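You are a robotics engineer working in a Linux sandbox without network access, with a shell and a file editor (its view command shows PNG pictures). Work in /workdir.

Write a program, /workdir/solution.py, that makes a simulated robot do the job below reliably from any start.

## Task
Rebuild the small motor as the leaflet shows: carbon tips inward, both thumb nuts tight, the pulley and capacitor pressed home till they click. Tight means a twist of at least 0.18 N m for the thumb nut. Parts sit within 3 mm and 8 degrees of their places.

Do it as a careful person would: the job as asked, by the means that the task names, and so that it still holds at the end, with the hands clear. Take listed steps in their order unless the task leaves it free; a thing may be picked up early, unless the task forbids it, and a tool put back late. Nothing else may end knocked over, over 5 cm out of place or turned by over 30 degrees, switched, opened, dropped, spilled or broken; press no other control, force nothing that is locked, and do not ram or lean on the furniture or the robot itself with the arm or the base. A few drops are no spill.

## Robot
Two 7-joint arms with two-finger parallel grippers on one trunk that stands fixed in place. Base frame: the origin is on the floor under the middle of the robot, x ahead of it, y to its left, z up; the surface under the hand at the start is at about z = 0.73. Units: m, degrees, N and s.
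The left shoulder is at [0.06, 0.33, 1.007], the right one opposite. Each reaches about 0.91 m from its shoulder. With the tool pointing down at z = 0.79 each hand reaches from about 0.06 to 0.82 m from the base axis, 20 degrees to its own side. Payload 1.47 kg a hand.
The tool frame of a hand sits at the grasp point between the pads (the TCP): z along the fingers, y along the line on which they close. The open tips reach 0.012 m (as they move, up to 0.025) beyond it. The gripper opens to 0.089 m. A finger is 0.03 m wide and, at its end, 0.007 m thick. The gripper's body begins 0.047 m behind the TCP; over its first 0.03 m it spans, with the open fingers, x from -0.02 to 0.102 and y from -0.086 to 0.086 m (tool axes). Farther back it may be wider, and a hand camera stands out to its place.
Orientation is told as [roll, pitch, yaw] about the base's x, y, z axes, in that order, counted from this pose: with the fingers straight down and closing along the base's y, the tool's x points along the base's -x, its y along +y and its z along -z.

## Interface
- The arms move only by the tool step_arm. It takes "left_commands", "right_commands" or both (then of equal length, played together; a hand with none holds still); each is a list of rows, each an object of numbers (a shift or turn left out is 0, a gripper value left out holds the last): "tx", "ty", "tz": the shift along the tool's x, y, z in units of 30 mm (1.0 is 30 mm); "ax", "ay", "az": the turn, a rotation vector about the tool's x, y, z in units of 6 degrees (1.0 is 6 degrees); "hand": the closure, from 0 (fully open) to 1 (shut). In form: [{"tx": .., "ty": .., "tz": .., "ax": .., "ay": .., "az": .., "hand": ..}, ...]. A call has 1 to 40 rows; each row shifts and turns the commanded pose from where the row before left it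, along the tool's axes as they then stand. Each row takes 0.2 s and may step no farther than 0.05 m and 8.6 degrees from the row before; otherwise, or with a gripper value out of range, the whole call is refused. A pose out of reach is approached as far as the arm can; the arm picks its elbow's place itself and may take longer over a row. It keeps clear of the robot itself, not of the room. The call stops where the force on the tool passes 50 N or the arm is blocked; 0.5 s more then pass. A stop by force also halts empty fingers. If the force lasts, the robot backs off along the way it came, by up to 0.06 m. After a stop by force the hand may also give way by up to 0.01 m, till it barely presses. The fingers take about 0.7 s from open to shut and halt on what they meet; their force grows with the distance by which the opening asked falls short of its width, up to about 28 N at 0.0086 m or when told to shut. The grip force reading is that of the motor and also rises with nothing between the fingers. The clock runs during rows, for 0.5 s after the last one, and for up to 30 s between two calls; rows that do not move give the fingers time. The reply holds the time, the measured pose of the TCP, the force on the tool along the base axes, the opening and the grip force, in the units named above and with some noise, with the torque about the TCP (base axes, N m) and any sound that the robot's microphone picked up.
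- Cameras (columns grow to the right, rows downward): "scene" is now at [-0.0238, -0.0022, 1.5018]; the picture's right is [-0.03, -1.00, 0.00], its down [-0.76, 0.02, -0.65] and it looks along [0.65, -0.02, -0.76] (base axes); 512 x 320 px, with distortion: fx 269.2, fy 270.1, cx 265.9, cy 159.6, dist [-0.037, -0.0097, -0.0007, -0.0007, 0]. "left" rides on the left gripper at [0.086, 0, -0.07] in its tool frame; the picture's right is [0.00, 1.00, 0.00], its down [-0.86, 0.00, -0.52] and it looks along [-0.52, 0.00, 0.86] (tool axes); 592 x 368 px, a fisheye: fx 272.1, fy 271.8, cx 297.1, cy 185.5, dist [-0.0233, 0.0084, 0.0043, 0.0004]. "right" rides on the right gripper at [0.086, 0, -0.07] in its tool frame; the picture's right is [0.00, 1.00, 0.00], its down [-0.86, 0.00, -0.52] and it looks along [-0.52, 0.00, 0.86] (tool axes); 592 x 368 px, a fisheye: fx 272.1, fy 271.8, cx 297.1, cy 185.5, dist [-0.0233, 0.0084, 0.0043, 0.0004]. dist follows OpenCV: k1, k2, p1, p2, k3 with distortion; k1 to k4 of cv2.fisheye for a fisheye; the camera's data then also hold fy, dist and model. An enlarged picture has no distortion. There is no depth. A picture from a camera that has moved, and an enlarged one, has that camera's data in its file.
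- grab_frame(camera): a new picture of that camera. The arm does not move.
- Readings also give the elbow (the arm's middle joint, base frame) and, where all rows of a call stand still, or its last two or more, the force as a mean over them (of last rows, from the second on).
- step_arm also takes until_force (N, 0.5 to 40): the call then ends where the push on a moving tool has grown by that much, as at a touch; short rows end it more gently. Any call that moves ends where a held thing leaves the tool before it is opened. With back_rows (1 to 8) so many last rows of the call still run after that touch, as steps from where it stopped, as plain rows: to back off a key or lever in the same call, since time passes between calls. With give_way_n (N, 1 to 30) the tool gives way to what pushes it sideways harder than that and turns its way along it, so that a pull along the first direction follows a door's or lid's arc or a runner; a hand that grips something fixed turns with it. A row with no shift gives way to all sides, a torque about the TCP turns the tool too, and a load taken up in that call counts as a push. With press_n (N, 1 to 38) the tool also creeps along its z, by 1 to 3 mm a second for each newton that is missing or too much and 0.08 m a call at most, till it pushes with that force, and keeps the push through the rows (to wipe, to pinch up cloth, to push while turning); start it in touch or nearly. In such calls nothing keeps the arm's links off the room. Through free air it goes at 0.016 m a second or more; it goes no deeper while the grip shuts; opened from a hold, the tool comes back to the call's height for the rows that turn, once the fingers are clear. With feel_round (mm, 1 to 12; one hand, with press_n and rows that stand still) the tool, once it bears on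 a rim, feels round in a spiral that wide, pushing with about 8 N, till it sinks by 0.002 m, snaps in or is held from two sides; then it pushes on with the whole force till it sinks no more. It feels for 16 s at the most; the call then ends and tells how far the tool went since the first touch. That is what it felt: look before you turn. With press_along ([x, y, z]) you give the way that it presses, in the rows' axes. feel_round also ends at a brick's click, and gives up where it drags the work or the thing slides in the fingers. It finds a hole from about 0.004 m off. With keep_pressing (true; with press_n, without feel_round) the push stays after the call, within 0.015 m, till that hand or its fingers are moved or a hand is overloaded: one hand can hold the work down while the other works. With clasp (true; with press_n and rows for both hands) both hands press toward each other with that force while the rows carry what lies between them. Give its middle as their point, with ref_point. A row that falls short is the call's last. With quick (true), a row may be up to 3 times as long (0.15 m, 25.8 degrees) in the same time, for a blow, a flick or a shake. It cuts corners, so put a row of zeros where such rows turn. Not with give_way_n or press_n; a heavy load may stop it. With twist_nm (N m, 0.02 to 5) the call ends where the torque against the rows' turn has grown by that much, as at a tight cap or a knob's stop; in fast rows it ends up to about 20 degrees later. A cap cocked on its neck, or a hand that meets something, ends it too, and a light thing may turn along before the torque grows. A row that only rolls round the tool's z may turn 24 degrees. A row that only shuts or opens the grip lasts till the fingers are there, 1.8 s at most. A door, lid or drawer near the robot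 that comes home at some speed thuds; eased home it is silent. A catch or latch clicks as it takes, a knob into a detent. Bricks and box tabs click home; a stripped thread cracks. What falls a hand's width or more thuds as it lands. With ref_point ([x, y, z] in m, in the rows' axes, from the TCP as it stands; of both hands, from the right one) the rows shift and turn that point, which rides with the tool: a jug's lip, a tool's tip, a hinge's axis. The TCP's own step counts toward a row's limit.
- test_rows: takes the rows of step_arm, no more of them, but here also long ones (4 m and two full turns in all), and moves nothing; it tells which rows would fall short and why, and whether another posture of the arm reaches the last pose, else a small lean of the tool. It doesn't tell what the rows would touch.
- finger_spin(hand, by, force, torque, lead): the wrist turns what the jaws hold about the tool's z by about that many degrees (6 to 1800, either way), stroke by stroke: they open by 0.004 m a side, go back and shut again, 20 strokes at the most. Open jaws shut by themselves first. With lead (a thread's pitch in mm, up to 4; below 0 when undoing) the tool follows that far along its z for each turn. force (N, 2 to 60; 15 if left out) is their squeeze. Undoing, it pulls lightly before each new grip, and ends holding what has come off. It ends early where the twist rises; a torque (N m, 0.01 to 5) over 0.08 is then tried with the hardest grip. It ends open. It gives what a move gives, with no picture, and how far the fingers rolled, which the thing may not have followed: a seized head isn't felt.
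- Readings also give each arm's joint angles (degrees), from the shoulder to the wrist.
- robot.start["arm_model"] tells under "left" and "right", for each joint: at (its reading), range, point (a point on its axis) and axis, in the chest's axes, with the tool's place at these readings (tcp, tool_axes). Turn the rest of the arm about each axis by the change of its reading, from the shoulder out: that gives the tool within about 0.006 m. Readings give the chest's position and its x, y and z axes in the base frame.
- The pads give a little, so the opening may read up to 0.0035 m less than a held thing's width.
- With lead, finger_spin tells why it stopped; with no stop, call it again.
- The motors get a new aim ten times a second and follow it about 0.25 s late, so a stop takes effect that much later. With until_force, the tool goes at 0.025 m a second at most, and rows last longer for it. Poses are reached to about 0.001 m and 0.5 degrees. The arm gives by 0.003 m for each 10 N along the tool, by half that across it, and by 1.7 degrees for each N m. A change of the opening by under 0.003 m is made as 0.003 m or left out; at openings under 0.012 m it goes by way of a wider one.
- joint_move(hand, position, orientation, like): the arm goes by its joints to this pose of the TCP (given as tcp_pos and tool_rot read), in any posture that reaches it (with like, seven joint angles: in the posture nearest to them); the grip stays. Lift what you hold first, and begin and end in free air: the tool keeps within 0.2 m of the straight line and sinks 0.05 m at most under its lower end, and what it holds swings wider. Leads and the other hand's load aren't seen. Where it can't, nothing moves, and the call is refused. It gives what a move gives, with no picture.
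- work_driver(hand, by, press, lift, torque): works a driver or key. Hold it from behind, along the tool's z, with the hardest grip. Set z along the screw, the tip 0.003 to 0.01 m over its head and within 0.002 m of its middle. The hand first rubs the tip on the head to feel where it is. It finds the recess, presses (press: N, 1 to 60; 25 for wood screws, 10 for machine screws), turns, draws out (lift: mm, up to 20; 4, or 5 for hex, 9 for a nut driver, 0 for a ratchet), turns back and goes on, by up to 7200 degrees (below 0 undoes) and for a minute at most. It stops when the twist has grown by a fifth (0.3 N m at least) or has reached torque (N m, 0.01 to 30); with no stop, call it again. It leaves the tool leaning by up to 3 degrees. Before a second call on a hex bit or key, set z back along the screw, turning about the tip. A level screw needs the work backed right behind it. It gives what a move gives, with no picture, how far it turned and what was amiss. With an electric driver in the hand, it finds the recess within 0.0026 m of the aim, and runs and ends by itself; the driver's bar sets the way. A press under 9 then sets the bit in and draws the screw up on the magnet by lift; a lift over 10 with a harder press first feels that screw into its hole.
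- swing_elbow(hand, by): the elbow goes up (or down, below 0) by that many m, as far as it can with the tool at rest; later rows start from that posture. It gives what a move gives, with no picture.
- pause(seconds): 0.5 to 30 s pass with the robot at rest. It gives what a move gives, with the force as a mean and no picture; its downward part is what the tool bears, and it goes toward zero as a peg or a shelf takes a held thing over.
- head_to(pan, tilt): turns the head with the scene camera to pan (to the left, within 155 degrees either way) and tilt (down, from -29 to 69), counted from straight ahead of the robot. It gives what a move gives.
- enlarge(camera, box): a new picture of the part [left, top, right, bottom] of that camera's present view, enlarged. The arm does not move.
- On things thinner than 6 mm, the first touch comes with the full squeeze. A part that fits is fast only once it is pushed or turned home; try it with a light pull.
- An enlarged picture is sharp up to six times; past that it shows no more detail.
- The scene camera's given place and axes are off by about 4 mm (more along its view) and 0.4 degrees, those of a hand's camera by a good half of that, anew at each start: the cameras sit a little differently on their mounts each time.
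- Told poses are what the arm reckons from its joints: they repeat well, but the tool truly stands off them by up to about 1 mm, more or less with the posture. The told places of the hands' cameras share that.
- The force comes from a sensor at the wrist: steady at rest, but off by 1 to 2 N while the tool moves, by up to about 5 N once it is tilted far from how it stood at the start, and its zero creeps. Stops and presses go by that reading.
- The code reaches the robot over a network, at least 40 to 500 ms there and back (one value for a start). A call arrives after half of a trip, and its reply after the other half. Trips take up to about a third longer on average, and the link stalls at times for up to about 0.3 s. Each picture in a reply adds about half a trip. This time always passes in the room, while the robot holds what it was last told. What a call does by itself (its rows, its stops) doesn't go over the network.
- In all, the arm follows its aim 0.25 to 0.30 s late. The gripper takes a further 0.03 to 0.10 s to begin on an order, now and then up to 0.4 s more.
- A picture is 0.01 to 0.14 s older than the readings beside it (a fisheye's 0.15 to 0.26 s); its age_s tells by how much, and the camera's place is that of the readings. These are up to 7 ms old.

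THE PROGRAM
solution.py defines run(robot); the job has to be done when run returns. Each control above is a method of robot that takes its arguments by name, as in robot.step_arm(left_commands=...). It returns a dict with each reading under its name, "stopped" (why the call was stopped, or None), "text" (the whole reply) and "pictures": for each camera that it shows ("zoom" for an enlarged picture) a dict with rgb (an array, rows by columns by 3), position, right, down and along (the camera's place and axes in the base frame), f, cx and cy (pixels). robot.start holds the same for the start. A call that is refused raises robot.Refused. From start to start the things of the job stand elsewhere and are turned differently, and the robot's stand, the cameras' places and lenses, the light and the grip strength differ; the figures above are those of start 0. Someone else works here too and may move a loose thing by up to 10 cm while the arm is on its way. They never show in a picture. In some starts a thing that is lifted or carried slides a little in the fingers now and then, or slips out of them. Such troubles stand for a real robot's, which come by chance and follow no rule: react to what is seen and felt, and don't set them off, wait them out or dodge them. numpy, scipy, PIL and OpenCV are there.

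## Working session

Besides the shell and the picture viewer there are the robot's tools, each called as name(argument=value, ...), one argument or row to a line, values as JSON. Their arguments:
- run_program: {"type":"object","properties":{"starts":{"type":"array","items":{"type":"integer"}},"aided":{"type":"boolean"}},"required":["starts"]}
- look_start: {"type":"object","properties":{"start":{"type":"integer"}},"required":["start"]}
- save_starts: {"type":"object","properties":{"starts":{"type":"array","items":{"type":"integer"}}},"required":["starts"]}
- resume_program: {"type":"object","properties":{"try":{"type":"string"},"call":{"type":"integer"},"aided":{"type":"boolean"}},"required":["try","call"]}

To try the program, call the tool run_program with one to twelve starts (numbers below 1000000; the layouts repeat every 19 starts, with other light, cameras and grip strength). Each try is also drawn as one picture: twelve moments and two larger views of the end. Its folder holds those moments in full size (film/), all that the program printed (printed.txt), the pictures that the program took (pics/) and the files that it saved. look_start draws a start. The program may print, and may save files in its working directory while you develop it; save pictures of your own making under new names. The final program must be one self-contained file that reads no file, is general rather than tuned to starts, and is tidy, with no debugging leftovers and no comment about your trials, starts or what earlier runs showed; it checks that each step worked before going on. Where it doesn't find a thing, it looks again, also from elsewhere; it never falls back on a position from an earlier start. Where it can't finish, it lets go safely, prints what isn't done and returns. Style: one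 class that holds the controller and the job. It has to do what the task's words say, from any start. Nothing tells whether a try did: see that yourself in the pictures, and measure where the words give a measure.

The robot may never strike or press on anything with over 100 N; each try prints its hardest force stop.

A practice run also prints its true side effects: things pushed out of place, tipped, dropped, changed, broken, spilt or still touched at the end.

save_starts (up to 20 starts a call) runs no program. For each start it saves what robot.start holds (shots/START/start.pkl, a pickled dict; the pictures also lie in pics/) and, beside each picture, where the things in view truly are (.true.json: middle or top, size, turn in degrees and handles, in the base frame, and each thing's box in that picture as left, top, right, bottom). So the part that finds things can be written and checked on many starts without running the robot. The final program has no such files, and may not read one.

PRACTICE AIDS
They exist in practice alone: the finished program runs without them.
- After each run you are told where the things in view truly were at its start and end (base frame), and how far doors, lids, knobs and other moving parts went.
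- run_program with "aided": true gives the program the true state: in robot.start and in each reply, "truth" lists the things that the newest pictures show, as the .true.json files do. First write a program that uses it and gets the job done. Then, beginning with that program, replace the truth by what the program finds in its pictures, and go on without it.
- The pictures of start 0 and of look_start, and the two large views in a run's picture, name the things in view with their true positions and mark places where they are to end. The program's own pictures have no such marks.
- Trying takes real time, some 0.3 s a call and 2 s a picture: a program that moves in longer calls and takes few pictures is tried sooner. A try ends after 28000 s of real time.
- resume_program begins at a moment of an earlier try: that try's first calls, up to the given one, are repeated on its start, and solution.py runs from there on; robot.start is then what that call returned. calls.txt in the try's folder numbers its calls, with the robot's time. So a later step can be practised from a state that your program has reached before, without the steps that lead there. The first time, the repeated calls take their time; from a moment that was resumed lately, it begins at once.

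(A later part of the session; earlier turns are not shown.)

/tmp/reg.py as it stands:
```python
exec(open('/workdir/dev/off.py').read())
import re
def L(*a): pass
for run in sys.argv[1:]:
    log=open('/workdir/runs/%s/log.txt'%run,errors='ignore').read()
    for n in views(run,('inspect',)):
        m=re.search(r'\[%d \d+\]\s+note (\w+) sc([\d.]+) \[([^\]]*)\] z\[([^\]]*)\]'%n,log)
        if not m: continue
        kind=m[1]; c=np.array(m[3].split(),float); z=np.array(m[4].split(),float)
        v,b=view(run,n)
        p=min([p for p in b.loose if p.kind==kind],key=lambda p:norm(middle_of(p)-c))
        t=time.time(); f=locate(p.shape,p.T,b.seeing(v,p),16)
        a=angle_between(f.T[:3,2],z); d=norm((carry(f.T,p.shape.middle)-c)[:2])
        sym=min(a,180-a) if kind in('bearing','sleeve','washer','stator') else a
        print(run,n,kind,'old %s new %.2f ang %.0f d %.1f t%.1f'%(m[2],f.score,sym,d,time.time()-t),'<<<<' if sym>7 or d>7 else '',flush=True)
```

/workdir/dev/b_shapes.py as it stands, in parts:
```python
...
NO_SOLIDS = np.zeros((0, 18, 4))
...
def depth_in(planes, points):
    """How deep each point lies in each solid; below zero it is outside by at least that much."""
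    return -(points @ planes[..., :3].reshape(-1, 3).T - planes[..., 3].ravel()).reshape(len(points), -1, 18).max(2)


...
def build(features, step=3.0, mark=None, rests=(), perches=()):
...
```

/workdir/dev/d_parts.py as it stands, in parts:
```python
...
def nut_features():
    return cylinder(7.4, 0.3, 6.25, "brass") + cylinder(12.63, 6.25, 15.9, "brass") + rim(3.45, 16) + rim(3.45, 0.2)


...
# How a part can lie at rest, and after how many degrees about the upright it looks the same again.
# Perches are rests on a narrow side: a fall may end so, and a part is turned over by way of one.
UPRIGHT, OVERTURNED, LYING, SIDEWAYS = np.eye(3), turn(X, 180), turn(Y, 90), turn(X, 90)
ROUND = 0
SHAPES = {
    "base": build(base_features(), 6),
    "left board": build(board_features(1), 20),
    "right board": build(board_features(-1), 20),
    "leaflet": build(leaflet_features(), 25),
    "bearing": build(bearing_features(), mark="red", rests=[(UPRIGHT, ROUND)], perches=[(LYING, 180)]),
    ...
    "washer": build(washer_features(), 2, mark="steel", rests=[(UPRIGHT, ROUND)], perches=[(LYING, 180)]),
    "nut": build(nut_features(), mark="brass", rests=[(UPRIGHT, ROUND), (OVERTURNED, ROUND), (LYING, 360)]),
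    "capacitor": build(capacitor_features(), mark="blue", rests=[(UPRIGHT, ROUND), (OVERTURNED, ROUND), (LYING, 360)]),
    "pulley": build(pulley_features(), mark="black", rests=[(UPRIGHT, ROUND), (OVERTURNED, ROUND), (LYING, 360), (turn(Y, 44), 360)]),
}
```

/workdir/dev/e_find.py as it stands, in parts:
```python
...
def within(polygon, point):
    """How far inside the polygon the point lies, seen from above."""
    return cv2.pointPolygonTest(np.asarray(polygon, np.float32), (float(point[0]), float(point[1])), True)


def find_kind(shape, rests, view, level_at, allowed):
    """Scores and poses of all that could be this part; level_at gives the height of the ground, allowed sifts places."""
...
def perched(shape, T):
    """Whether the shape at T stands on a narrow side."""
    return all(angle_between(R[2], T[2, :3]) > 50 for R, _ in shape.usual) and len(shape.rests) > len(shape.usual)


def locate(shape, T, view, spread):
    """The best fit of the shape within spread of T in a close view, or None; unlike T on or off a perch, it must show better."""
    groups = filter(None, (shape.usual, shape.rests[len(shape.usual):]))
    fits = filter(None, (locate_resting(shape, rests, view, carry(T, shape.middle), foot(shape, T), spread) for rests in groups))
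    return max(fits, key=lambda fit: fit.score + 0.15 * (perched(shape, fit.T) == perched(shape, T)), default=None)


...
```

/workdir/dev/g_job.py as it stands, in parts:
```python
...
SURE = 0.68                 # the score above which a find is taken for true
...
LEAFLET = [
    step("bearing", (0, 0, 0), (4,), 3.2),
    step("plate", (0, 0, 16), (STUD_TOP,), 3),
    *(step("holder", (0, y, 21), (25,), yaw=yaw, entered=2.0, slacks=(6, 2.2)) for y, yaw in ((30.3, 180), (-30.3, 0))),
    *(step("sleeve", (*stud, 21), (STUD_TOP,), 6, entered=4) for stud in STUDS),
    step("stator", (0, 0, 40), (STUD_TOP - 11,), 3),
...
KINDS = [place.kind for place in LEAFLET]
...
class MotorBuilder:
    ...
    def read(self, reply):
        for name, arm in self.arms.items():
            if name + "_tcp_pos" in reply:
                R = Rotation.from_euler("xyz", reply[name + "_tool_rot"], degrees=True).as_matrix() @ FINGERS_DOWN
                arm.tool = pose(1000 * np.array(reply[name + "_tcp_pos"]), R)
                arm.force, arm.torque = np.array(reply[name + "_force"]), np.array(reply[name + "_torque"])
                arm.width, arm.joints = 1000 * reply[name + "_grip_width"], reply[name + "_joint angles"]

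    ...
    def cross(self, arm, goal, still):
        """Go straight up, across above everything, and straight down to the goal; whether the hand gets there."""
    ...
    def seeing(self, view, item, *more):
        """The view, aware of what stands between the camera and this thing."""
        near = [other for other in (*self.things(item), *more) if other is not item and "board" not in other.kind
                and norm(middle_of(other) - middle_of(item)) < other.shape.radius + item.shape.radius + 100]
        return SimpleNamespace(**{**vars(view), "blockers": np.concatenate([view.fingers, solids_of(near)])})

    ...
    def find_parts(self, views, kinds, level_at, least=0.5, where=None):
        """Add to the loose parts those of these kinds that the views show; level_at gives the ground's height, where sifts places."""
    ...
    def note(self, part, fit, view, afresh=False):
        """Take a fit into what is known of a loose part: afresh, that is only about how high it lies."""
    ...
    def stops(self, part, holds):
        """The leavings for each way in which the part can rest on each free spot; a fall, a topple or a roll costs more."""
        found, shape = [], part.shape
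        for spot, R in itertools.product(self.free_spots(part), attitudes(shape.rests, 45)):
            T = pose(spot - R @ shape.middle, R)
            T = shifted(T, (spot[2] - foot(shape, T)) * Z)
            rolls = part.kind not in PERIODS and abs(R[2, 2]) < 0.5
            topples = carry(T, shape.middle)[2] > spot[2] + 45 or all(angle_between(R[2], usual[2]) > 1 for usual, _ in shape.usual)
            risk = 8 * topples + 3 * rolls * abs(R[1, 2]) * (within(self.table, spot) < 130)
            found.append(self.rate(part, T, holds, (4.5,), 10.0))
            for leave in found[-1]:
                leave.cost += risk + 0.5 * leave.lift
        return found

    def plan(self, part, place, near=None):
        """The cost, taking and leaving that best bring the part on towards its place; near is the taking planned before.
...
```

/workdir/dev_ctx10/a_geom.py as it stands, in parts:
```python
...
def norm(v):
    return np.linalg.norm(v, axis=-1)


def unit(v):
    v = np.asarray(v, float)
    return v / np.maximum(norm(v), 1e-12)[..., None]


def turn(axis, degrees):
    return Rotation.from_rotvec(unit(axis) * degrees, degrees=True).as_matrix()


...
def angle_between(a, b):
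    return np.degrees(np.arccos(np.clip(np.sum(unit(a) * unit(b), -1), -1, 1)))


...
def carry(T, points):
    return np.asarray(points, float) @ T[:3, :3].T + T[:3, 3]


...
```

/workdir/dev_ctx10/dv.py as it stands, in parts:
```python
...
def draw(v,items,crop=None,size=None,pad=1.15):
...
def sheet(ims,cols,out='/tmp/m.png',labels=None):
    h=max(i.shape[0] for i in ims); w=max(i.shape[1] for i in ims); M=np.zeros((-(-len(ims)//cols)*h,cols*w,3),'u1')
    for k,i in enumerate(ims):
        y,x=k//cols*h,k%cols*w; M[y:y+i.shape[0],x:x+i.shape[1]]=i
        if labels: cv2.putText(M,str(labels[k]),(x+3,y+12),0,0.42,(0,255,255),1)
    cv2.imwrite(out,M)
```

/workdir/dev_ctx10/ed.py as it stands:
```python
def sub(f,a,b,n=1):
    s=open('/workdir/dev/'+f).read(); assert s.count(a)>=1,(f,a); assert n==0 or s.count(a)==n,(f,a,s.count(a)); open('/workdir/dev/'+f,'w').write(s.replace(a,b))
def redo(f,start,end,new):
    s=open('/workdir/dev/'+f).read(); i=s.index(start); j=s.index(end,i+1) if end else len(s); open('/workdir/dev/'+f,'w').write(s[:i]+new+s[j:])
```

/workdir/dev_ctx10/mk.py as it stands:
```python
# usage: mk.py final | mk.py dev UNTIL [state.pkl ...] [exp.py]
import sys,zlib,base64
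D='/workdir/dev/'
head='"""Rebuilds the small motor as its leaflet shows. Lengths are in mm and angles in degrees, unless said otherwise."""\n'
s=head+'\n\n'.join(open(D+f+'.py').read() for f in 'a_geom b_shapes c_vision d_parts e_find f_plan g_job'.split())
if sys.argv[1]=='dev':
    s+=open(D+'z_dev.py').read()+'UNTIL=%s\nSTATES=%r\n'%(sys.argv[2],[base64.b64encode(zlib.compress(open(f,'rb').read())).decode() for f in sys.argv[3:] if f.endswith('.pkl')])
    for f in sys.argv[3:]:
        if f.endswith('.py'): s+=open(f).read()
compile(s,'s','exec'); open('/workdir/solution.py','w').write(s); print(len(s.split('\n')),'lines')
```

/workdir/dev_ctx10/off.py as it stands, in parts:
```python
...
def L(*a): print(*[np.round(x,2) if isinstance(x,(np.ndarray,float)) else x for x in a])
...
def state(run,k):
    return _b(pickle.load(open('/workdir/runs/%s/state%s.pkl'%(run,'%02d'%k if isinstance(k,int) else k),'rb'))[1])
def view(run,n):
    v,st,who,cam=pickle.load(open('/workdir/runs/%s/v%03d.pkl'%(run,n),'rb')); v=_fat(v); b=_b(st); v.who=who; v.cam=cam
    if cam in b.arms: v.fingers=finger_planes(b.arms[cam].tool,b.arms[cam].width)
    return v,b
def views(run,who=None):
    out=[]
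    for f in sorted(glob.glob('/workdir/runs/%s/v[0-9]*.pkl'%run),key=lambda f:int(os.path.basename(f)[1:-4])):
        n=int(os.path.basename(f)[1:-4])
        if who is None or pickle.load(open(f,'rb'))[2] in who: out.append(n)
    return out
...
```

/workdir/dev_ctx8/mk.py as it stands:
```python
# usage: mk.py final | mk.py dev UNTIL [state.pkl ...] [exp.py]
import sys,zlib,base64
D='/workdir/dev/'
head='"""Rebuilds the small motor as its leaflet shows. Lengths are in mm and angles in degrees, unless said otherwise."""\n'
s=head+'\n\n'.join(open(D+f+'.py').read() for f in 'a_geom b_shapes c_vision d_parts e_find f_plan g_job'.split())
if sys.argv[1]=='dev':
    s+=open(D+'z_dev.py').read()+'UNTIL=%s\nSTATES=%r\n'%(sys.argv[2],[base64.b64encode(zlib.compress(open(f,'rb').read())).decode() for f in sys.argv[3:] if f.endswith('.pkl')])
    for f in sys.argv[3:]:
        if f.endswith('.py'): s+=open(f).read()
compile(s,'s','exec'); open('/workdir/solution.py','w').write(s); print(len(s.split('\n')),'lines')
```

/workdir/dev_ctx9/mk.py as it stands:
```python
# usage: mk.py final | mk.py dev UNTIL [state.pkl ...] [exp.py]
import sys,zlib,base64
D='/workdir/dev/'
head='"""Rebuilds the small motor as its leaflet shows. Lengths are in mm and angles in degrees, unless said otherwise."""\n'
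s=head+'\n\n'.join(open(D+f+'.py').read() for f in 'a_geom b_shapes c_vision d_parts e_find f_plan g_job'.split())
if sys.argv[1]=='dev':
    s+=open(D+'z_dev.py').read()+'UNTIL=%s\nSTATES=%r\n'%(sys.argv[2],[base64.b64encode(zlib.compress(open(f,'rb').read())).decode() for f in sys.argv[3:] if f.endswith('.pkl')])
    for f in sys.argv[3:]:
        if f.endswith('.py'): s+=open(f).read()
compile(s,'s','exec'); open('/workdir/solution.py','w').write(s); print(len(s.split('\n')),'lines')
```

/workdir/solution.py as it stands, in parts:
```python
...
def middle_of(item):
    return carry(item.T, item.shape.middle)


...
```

```bash
cd /workdir; cat > /tmp/a.py <<'E'
exec(open('/workdir/dev/off.py').read())
run='034_start90'
def fix(v):
    if not hasattr(v,'fingers'): v.fingers=NO_SOLIDS
    v.blockers=v.fingers
    return v
vs=[fix(view(run,n)[0]) for n in range(529,535)]
b=view(run,534)[1]; b.doubts=[]; b.loose=[]
b.find_parts(vs,{'pulley'},b.level_at)
p=b.loose[0]; L(p.T[:3,2])
v=fix(view(run,536)[0]); f=locate(p.shape,p.T,b.seeing(v,p),16); b.note(p,f,v,afresh=True)
c,t,l=b.plan(p,LEAFLET[-1]); c,t,l=b.plan(p,LEAFLET[-1],t)
for n in (553,574,612,632,652,675):
    v,b=view(run,n); b.doubts=[]; b.loose=[]
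    b.find_parts([fix(v)],['pulley'],b.level_at,SURE)
E
python /tmp/a.py | grep -v "fit "
```

```text
Traceback (most recent call last):
  File "/tmp/a.py", line 9, in <module>
    b.find_parts(vs,{'pulley'},b.level_at)
    ~~~~~~~~~~~~^^^^^^^^^^^^^^^^^^^^^^^^^^
  File "z_dev", line 63, in g
  File "g_job", line 348, in find_parts
AttributeError: 'MotorBuilder' object has no attribute 'head'. Did you mean: 'read'?
```

```bash
cd /workdir; sed -i 's/^b=view(run,534)\[1\];/H=state(run,"18_534").head; b=view(run,534)[1]; b.head=H;/; s/    v,b=view(run,n); b.doubts/    v,b=view(run,n); b.head=H; b.doubts/' /tmp/a.py; python /tmp/a.py | grep -v "fit "
```

```text
PARTS 16s pulley 0.82 [513  -5 744] up0.8;
[-0.65 -0.    0.76]
    note pulley sc1.12 [514.6  -5.2 743.1] z[0.59 0.36 0.72] 
    plan pulley 0.9 right w 30 [ 7.  0. 28.] yaw-149 lean1 roll0 c0.0 l0.0 | yaw-135 lean45 roll0 c0.7 l0.0 
    plan pulley 0.9 right w 30 [ 7.  0. 28.] yaw-149 lean1 roll0 c0.0 l0.0 | yaw-135 lean45 roll0 c0.7 l0.0 
PARTS 6s pulley 1.15 [515  -5 743] up0.7;
PARTS 5s pulley 1.15 [515  -3 742] up0.7;
PARTS 6s pulley 1.11 [514  -4 742] up0.7;
PARTS 9s pulley 1.13 [515  -5 742] up0.7;
PARTS 9s pulley 1.12 [514  -5 742] up0.7;
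PARTS 11s
```

```bash
cd /workdir; sed -n 40,130p dev/d_parts.py; cat > /tmp/a.py <<'E'
exec(open('/workdir/dev/off.py').read())
from scipy.spatial import ConvexHull
for k in dict.fromkeys(KINDS):
    sh=SHAPES[k]; P=np.vstack(sh.corners)
    lo,hi=P.min(0),P.max(0); G=np.random.default_rng(0).uniform(lo,hi,(20000,3)); G=G[depth_in(sh.planes,G).max(1)>0]; c=G.mean(0)
    H=ConvexHull(P); out={}
    eq=np.unique(np.round(H.equations,3),axis=0)
    for e in eq:
        n=e[:3]/norm(e[:3]); d=P@n; face=P[d>d.max()-0.08]
        u=unit(np.cross(n,[0.3,0.5,0.81])); w=np.cross(n,u); F=np.c_[face@u,face@w].astype('f4')
        m=cv2.pointPolygonTest(cv2.convexHull(F),(float(c@u),float(c@w)),True)
        if m>0.8:
            up=-n; round_=k in('bearing','sleeve','rotor','fan','washer','nut','capacitor','pulley')
            if round_: dev=min(abs(angle_between(up,Z)-angle_between(R[2],Z)) for R,_ in sh.rests); key=round(angle_between(up,Z)/3)*3
            else: dev=min(angle_between(up*s,R[2]) for R,_ in sh.rests for s in ((1,1,1),(-1,1,1),(1,-1,1),(-1,-1,1))); key=tuple(np.round(np.abs(up[:2]),1))+(round(up[2],1),)
            if dev>10: out[str(key)]=(round(dev),round(m,1),round(d.max()-c@n,1))
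    print(k,np.round(c,1),out)
E
python /tmp/a.py | sed 's/np.float64//g'
```

```text
    for x, y in rails:
        f += solid(rectangle(x - 3, x + 3, y - 20, y + 20), 0, 8)
    return f


def leaflet_features():
    """A leaning card on its stand, with x to the back, y up and z along its width."""
    f = solid([(0, 0), (126, 270), (200, 0)], -210, 210, "paper")
    for a, b in itertools.pairwise((-210, -70, 70, 210)):
        f += line((0, 1, a), (0, 1, b)) + line((125, 269, a), (125, 269, b))
    for z, a in itertools.product((-210, 210), (0, 0.5)):
        f += line((125 * a, 269 * a, z), (125 * (a + 0.5), 269 * (a + 0.5), z))
    return f


def bearing_features():
    f = cylinder(14.97, 0.1, 8.9, "steel", lid="none", bevel=0.1)
    for z, normal in ((0.1, -1), (8.9, 1)):
        f += rim(12.44, z) + rim(7.73, z) + rim(5.17, z) + patch(circle_points(10.1), z, "red", normal)
    return f


def plate_features():
    cross = quartered([(50, 11), (22, 11), (11, 22), (11, 46.05)])
    f = contour(cross, 0.1) + contour(cross, 4.9) + rim(12.45, 4.9) + rim(12.45, 0.1)
    for s, stud in zip((1, -1), STUDS):
        f += solid(rectangle(s * 12, s * 50, -11, 11), 0, 5, "brown") + solid(rectangle(-11, 11, s * 12, s * 46.05), 0, 5, "brown")
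        f += solid([(s * 22, 11), (s * 11, 22), (s * 9, 9)], 0, 5) + solid([(s * 22, -11), (s * 11, -22), (s * 9, -9)], 0, 5)
        f += solid(rectangle(-9.3, 9.3, s * 15.2, s * 45.42), 5, 8.86, "brown") + rim(3.4, 4.9, stud) + rim(3.4, 0.1, stud)
        f += contour(rectangle(-9.39, 9.39, s * 15.24, s * 45.42), 8.86) + contour(rectangle(-7.4, 7.4, s * 16.9, s * 43.65), 8.86)
    return f


def holder_features():
    """The carbon tip points along +y."""
    f = block(rectangle(-5.92, 5.92, -11.8, 11.8), 0.2, 14.65, "brass") + block(rectangle(-3.54, 3.54, 12.2, 18.56), 6.68, 12.3, "black")
    return f + solid(rectangle(-5.05, 5.05, -10.75, -5.05), 15, 16.8, "black") + contour(rectangle(-5.05, 5.05, -10.75, -5.05), 16.8)


def sleeve_features():
    return cylinder(6.98, 0.05, 29.95, "black", bevel=0.16) + rim(4.46, 0.05) + rim(4.46, 29.95)


def stator_features():
    core = quartered([(47.85, 8.92), (23.85, 28.93)])
    f = solid(core, 11, 35) + contour(core, 11.13) + contour(core, 34.87) + uprights(core, 11, 35)
    for z, normal in ((11.05, -1), (34.95, 1)):
        f += rim(20.15, z) + sum((rim(3.5, z, stud) + patch(circle_points(6.5, stud, 8), z, "iron", normal) for stud in STUDS), [])
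    for s, (z0, z1, end) in itertools.product((1, -1), ((0, 11, -0.1), (35, 46, 46.1))):
        f += contour(rectangle(-3.2, 3.2, s * 21.2, s * 28.93), end)
        for k in (1, -1):
            f += solid([(0, s * 22), (0, s * 28.93), (k * 12, s * 26.5), (k * 19, s * 20.15), (k * 14, s * 15.5)], z0, z1, "copper")
    return f


def rotor_features():
    f = cylinder(5, 0.3, 8.2, None) + cylinder(7, 8.2, 19, None) + cylinder(10, 19, 35, "copper")
    f += solid(circle_points(14), 40, 50.5, "copper") + cylinder(19.5, 50.5, 75, "iron") + solid(circle_points(15), 75, 85, "copper")
    f += solid(circle_points(6.9, n=8), 85, 89) + rim(6.9, 89) + rim(17.25, 78) + solid(circle_points(4.95, n=8), 89, 139.5, "steel")
    return f + flanks(4.95, 89, 116) + flanks(4.95, 116, 139.5) + rim(4.95, 139.5) + rim(3.45, 141)


def fan_features():
    f = cylinder(27.1, 0.2, 1.4, "cream") + cylinder(9.05, 1.4, 10.6, "cream") + rim(5.25, 10.6) + rim(5.25, 0.2)
    for a in range(0, 360, 30):
        R = turn(Z, a)
        f += solid(rectangle(9, 26.8, -0.5, 0.5) @ R[:2, :2].T, 1.4, 10.3)
        f += sum((line(R @ (10, y, 10), R @ (26, y, 10)) for y in (-0.75, 0.75)), [])
    return f


def bracket_features():
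    flange = quartered([(50.85, 8.9), (12, 21.87)])
    f = solid(flange, 0, 8, "grey") + contour(flange, 0.1) + contour(flange, 7.9) + cylinder(19.85, 7.9, 13.1, "grey") + rim(16.33, 13.1)
    return f + sum((rim(3.5, z, stud) for stud in STUDS for z in (0.1, 7.9)), []) + rim(11.5, 0.1)


def washer_features():
    return cylinder(9.8, 0.05, 1.95, "steel") + rim(3.45, 0.05) + rim(3.45, 1.95)


def nut_features():
    return cylinder(7.4, 0.3, 6.25, "brass") + cylinder(12.63, 6.25, 15.9, "brass") + rim(3.45, 16) + rim(3.45, 0.2)


def capacitor_features():
    f = solid(circle_points(12.47), 0.5, 18.95, "blue") + solid(circle_points(12.47), 18.95, 31.15, "paper")
    f += solid(circle_points(12.47), 31.15, 41, "blue", "grey") + flanks(12.47, 1, 40.6)
    return f + sum((rim(r, z) for r, z in ((11.75, 0), (12.47, 1), (12.47, 18.95), (12.47, 31.15), (12.47, 40.6), (10.5, 42))), [])


bearing [0.  0.  4.5] {'180': (90, 14.5, (4.4))}
plate [-0.3 -0.   3.4] {'((1.0), (0.0), (-0.0))': (90, 1.6, (49.7)), '((0.7), (0.7), (0.0))': (42, 1.6, (41.9)), '((1.0), (0.0), (0.0))': (90, 1.6, (50.3))}
holder [0.  0.7 7.8] {}
sleeve [ 0.   0.  14.9] {'180': (90, 6.3, (15.1))}
stator [ 0.3 -0.  22.9] {'((0.0), (0.0), (-1.0))': (90, 18.7, (23.1))}
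rotor [-0.   0.2 61.4] {'180': (90, 4.3, (78.1))}
fan [ 0.1 -0.1  3.9] {}
bracket [-0.  -0.   5.2] {}
washer [0. 0. 1.] {'180': (90, 9.6, (1.0))}
nut [0.  0.  9.7] {'48': (43, 2.3, (11.4))}
capacitor [ 0.   0.  20.6] {}
pulley [ 0.   0.  11.5] {}
```

```bash
cd /workdir/dev; cat > /tmp/e.py <<'E'
exec(open('/workdir/dev/ed.py').read())
sub('d_parts.py','''"nut": build(nut_features(), mark="brass", rests=[(UPRIGHT, ROUND), (OVERTURNED, ROUND), (LYING, 360)]),''',
'''"nut": build(nut_features(), mark="brass", rests=[(UPRIGHT, ROUND), (OVERTURNED, ROUND), (LYING, 360), (turn(Y, 48), 360)]),''')
sub('g_job.py','''            topples = carry(T, shape.middle)[2] > spot[2] + 45 or all(angle_between(R[2], usual[2]) > 1 for usual, _ in shape.usual)
''','''            perches = 0.5 < R[2, 2] < 0.9 or all(angle_between(R[2], usual[2]) > 1 for usual, _ in shape.usual)
            topples = perches or carry(T, shape.middle)[2] > spot[2] + 45
''')
E
python /tmp/e.py; cd ..; sed -i "s/        kind=m\[1\];/        if m[1] not in ('nut','pulley'): continue\n        kind=m[1];/" /tmp/reg.py
export OMP_NUM_THREADS=1 OPENBLAS_NUM_THREADS=1
R=($(ls runs | grep -v "^00\|^01\|033")); echo ${#R[@]}
(timeout 400 python /tmp/reg.py ${R[@]:0:${#R[@]}/2} > /tmp/r1.txt 2>&1 &
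timeout 400 python /tmp/reg.py ${R[@]:${#R[@]}/2} > /tmp/r2.txt 2>&1; wait); cat /tmp/r1.txt /tmp/r2.txt | grep -c old; grep -h "<<<<\|Error" /tmp/r1.txt /tmp/r2.txt; ls dev/*.py /tmp/*.py | tr '\n' ' '
```

```text
38
123
028_start91 766 nut old 1.25 new 1.25 ang 0 d 7.1 t3.0 <<<<
034_start90 452 pulley old 1.09 new 1.11 ang 37 d 3.8 t1.5 <<<<
034_start90 464 pulley old 1.08 new 1.06 ang 37 d 3.5 t1.5 <<<<
034_start90 593 pulley old 0.90 new 0.87 ang 56 d 7.1 t2.6 <<<<
```

```bash
cd /workdir; cat > /tmp/a.py <<'E'
exec(open('/workdir/dev/off.py').read())
_L=L
def L(*a): pass
for run in sys.argv[1:]:
    b=state(run,0); old=[p for p in b.loose if p.kind in('nut','pulley')]
    ns=views(run,('prepare',)); vs=[view(run,n)[0] for n in ns]
    for v in vs: v.T=v.told@b.head_mount; v.fingers=v.blockers=NO_SOLIDS
    b.loose=[p for p in b.loose if p.kind not in('nut','pulley')]; b.doubts=[]
    b.find_parts(vs,{'nut','pulley'},b.level_at)
    out=[]
    for p in b.loose:
        if p.kind in('nut','pulley'):
            o=min(old,key=lambda o:norm(middle_of(o)-middle_of(p)))
            out.append('%s %.2f/%.2f up%.1f/%.1f d%.0f'%(p.kind,p.score,o.score,p.T[2,2],o.T[2,2],norm(middle_of(o)-middle_of(p))))
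    print(run,len(vs),' | '.join(out),flush=True)
E
export OMP_NUM_THREADS=1 OPENBLAS_NUM_THREADS=1
(timeout 300 python /tmp/a.py 034_start90 034_start1007 032_start1003 028_start78 028_start93 > /tmp/r1.txt 2>&1 &
timeout 300 python /tmp/a.py 034_start1010 034_start1025 032_start1009 032_start1021 028_start91 > /tmp/r2.txt 2>&1; wait); cat /tmp/r1.txt /tmp/r2.txt; python dev/mk.py dev 19; python -m py_compile solution.py && echo built; df -h /workdir | tail -1
```

```text
034_start90 7 nut 1.04/1.04 up1.0/1.0 d0 | pulley 1.03/1.03 up1.0/1.0 d0 | nut 1.03/1.03 up1.0/1.0 d0
034_start1007 7 nut 1.07/1.07 up1.0/1.0 d0 | pulley 1.03/0.96 up0.7/-0.0 d4 | nut 1.02/1.02 up0.8/1.0 d4
032_start1003 7 pulley 1.09/1.09 up1.0/1.0 d0 | nut 1.08/1.08 up1.0/1.0 d0 | nut 1.04/1.04 up1.0/1.0 d0
028_start78 7 nut 1.11/1.11 up1.0/1.0 d0 | nut 1.06/1.06 up1.0/1.0 d0 | pulley 0.99/0.99 up1.0/1.0 d0
028_start93 7 pulley 1.10/1.10 up0.0/0.0 d0 | nut 1.04/1.04 up1.0/1.0 d0 | nut 1.04/1.04 up1.0/1.0 d0
034_start1010 4 pulley 1.08/1.09 up0.7/0.0 d2 | nut 1.00/0.99 up1.0/1.0 d2 | nut 1.00/1.00 up1.0/1.0 d0
034_start1025 4 nut 1.03/1.03 up1.0/1.0 d0 | nut 0.98/0.97 up0.8/1.0 d3 | pulley 0.88/1.03 up0.7/1.0 d153
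032_start1009 7 nut 1.09/1.09 up1.0/1.0 d0 | nut 1.08/1.08 up1.0/1.0 d0 | pulley 0.95/0.95 up1.0/1.0 d0
032_start1021 4 nut 1.09/1.09 up1.0/1.0 d0 | pulley 1.06/1.05 up0.7/1.0 d3 | nut 1.06/1.06 up1.0/1.0 d0
028_start91 7 pulley 1.07/1.07 up1.0/1.0 d0 | nut 1.06/1.06 up1.0/1.0 d0 | nut 1.05/1.03 up0.8/1.0 d4
2316 lines
built
/dev/vda        252G   16G   66G  20% /
```

```bash
cd /workdir; grep -a "view scene\|PARTS" runs/034_start1025/log.txt | head -12 | cut -c1-900; cat > /tmp/a.py <<'E'
exec(open('/workdir/dev/off.py').read())
def L(*a): pass
run='034_start1025'
b=state(run,0); old=[p for p in b.loose if p.kind=='pulley'][0]; print(middle_of(old))
ns=views(run,('prepare',)); print(ns); vs=[view(run,n)[0] for n in ns]
for v in vs: v.T=v.told@b.head_mount; v.fingers=v.blockers=NO_SOLIDS
sh=SHAPES['pulley']; ims=[]
for v in vs:
    F=find_kind(sh,sh.usual,v,b.level_at,lambda p: within(b.table,p)>5)
    F.sort(key=lambda f:-f[0])
    print([(round(s,2),np.round(carry(T,sh.middle)).tolist(),round(T[2,2],1)) for s,T in F[:5]])
    ims.append(draw(v,[(sh,T) for s,T in F[:3]]))
sheet(ims,2)
b.loose=[p for p in b.loose if p.kind not in('pulley',)]; b.doubts=[]
b.find_parts(vs,{'pulley'},b.level_at)
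print([(p.kind,round(p.score,2),np.round(middle_of(p)).tolist()) for p in b.loose if p.kind in('pulley','sleeve')])
E
python /tmp/a.py | sed 's/np.float64//g'
```

```text
[6 21]   view scene [  0   0 512 320] prepare
[29 97]   view scene [ 65.  86. 241. 196.] prepare
[30 97]   view scene [139.  86. 315. 196.] prepare
[31 97]   view scene [213.  86. 389. 196.] prepare
[31 97] PARTS 43s sleeve 1.09 [582 357 754] up1.0; capacitor 1.03 [796 386 752] up0.0; nut 1.03 [ 598 -115  747] up1.0; sleeve 1.02 [675 -37 754] up1.0; plate 1.02 [640 469 752] up1.0; bracket 0.98 [ 687 -141  754] up-1.0; nut 0.97 [ 584 -186  747] up1.0; fan 0.97 [ 795 -185  748] up1.0; sleeve 0.97 [676 262 745] up1.0; washer 0.92 [ 643 -108  749] up1.0; holder 0.91 [752 492 745] up-0.0; washer 0.90 [ 650 -157  749] up1.0; sleeve 0.88 [672  25 736] up-0.0; pulley 0.87 [535 -97 740] up1.0; bearing 0.84 [582 -44 743] up1.0; bearing 0.81 [726 387 743] up1.0; rotor 0.81 [761 -26 809] up1.0; holder 0.78 [633 254 735] up-0.1; stator 0.70 [843 500 764] up1.0;
[75 237]   view scene [ 68.  84. 244. 194.] recover
[76 237]   view scene [141.  84. 317. 194.] recover
[77 237]   view scene [214.  84. 390. 194.] recover
[77 237] PARTS 2s plate 1.04 [705 638 734] up-1.0;
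[102 310]   view scene [ 68.  84. 244. 194.] recover
[103 310]   view scene [141.  84. 317. 194.] recover
[104 310]   view scene [214.  84. 390. 194.] recover
[535.12860218 -97.22371571 739.67063557]
[6, 29, 30, 31]
[(0.81, [537.0, -94.0, 743.0], (0.7)), (0.79, [537.0, -98.0, 743.0], (0.7)), (0.63, [1026.0, -165.0, 745.0], (0.1)), (0.59, [942.0, -88.0, 743.0], (0.7)), (0.59, [946.0, 34.0, 743.0], (0.7))]
[(0.72, [581.0, 360.0, 754.0], (0.0)), (0.68, [585.0, 356.0, 754.0], (0.0)), (0.68, [676.0, 265.0, 744.0], (-0.0)), (0.66, [785.0, 378.0, 752.0], (0.7)), (0.65, [785.0, 383.0, 752.0], (0.7))]
[(0.88, [662.0, 24.0, 743.0], (0.7)), (0.84, [534.0, -97.0, 743.0], (0.7)), (0.82, [536.0, -96.0, 743.0], (0.7)), (0.74, [586.0, 357.0, 754.0], (-0.0)), (0.73, [581.0, 360.0, 754.0], (0.0))]
[(0.88, [536.0, -98.0, 742.0], (0.6)), (0.87, [536.0, -96.0, 743.0], (0.7)), (0.78, [663.0, 24.0, 743.0], (0.7)), (0.72, [676.0, -35.0, 754.0], (-0.0)), (0.71, [694.0, -141.0, 752.0], (0.7))]
[('sleeve', 1.09, [582.0, 357.0, 754.0]), ('sleeve', 1.02, [675.0, -37.0, 754.0]), ('sleeve', 0.97, [676.0, 262.0, 745.0]), ('pulley', 0.88, [662.0, 24.0, 743.0])]
```

```bash
cd /workdir/dev; grep -n "perched\|\.usual" *.py | grep -v "^z_"; cat > /tmp/e.py <<'E'
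exec(open('/workdir/dev/ed.py').read())
sub('d_parts.py','''rests=[(UPRIGHT, ROUND), (OVERTURNED, ROUND), (LYING, 360), (turn(Y, 48), 360)]),''',
'''rests=[(UPRIGHT, ROUND), (OVERTURNED, ROUND), (LYING, 360)],
                 perches=[(turn(Y, 48), 360)]),''')
sub('d_parts.py','''rests=[(UPRIGHT, ROUND), (OVERTURNED, ROUND), (LYING, 360), (turn(Y, 44), 360)]),''',
'''rests=[(UPRIGHT, ROUND), (OVERTURNED, ROUND), (LYING, 360)],
                    perches=[(turn(Y, 44), 360)]),''')
sub('d_parts.py','# Perches are rests on a narrow side: a fall may end so, and a part is turned over by way of one.',
 '# Perches are rests on a narrow side or on two rims: a fall may end so, and a part is turned over by way of one.')
sub('g_job.py','''            perches = 0.5 < R[2, 2] < 0.9 or all(angle_between(R[2], usual[2]) > 1 for usual, _ in shape.usual)
            topples = perches or carry(T, shape.middle)[2] > spot[2] + 45
''','''            topples = carry(T, shape.middle)[2] > spot[2] + 45 or all(angle_between(R[2], usual[2]) > 1 for usual, _ in shape.usual)
''')
sub('e_find.py','''    groups = filter(None, (shape.usual, shape.rests[len(shape.usual):]))
''','''    groups = filter(None, ([rest for rest in shape.rests if perched(shape, rest[0]) == narrow] for narrow in (False, True)))
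''')
sub('e_find.py','''    return all(angle_between(R[2], T[2, :3]) > 50 for R, _ in shape.usual) and len(shape.rests) > len(shape.usual)''',
'''    return all(angle_between(R[2], T[2, :3]) > 50 for R, _ in shape.usual)''')
E
python /tmp/e.py; cd ..; cat > /tmp/a.py <<'E'
exec(open('/workdir/dev/off.py').read())
for k in dict.fromkeys(KINDS): print(k,[bool(perched(SHAPES[k],r[0])) for r in SHAPES[k].rests])
run='034_start90'
def fix(v):
    if not hasattr(v,'fingers'): v.fingers=NO_SOLIDS
    v.blockers=v.fingers
    return v
vs=[fix(view(run,n)[0]) for n in range(529,535)]
H=state(run,"18_534").head; b=view(run,534)[1]; b.head=H; b.doubts=[]; b.loose=[]
b.find_parts(vs,{'pulley'},b.level_at)
p=b.loose[0]
v=fix(view(run,536)[0]); f=locate(p.shape,p.T,b.seeing(v,p),16); b.note(p,f,v,afresh=True)
for n in (452,464):
    v,b=view(run,n); p=b.loose[0]; f=locate(p.shape,p.T,b.seeing(v,p),16); b.note(p,f,v,afresh=True)
v,b=view(run,553); b.head=H; b.doubts=[]; b.loose=[]
b.find_parts([fix(v)],['pulley'],b.level_at,SURE)
E
python /tmp/a.py | grep -v "fit "; python dev/mk.py dev 19; python -m py_compile solution.py && echo built; mkdir -p dev_ctx11; cp dev/*.py dev/lg.sh dev_ctx11/
```

```text
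e_find.py:244:def perched(shape, T):
e_find.py:246:    return all(angle_between(R[2], T[2, :3]) > 50 for R, _ in shape.usual) and len(shape.rests) > len(shape.usual)
e_find.py:251:    groups = filter(None, (shape.usual, shape.rests[len(shape.usual):]))
e_find.py:253:    return max(fits, key=lambda fit: fit.score + 0.15 * (perched(shape, fit.T) == perched(shape, T)), default=None)
g_job.py:351:                 find_kind(SHAPES[kind], SHAPES[kind].rests if close else SHAPES[kind].usual, view, level_at, allowed)]
g_job.py:532:            perches = 0.5 < R[2, 2] < 0.9 or all(angle_between(R[2], usual[2]) > 1 for usual, _ in shape.usual)
bearing [False, True]
plate [False, False, True]
holder [False, False, False, False, False]
sleeve [False, False]
stator [False, False, True]
rotor [False, False]
fan [False, False, True]
bracket [False, False, True, True]
washer [False, True]
nut [False, False, False, False]
capacitor [False, False, False]
pulley [False, False, False, False]
PARTS 9s pulley 0.81 [511  -6 740] up1.0;
    note pulley sc1.14 [514.8  -5.8 744. ] z[0.59 0.37 0.72] 
    note pulley sc1.11 [ 645.8 -403.3  739.8] z[ 0. -0.  1.] 
    note pulley sc1.06 [ 646.  -403.8  739.8] z[ 0. -0.  1.] 
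PARTS 10s pulley 1.15 [515  -5 743] up0.7;
2317 lines
built
```

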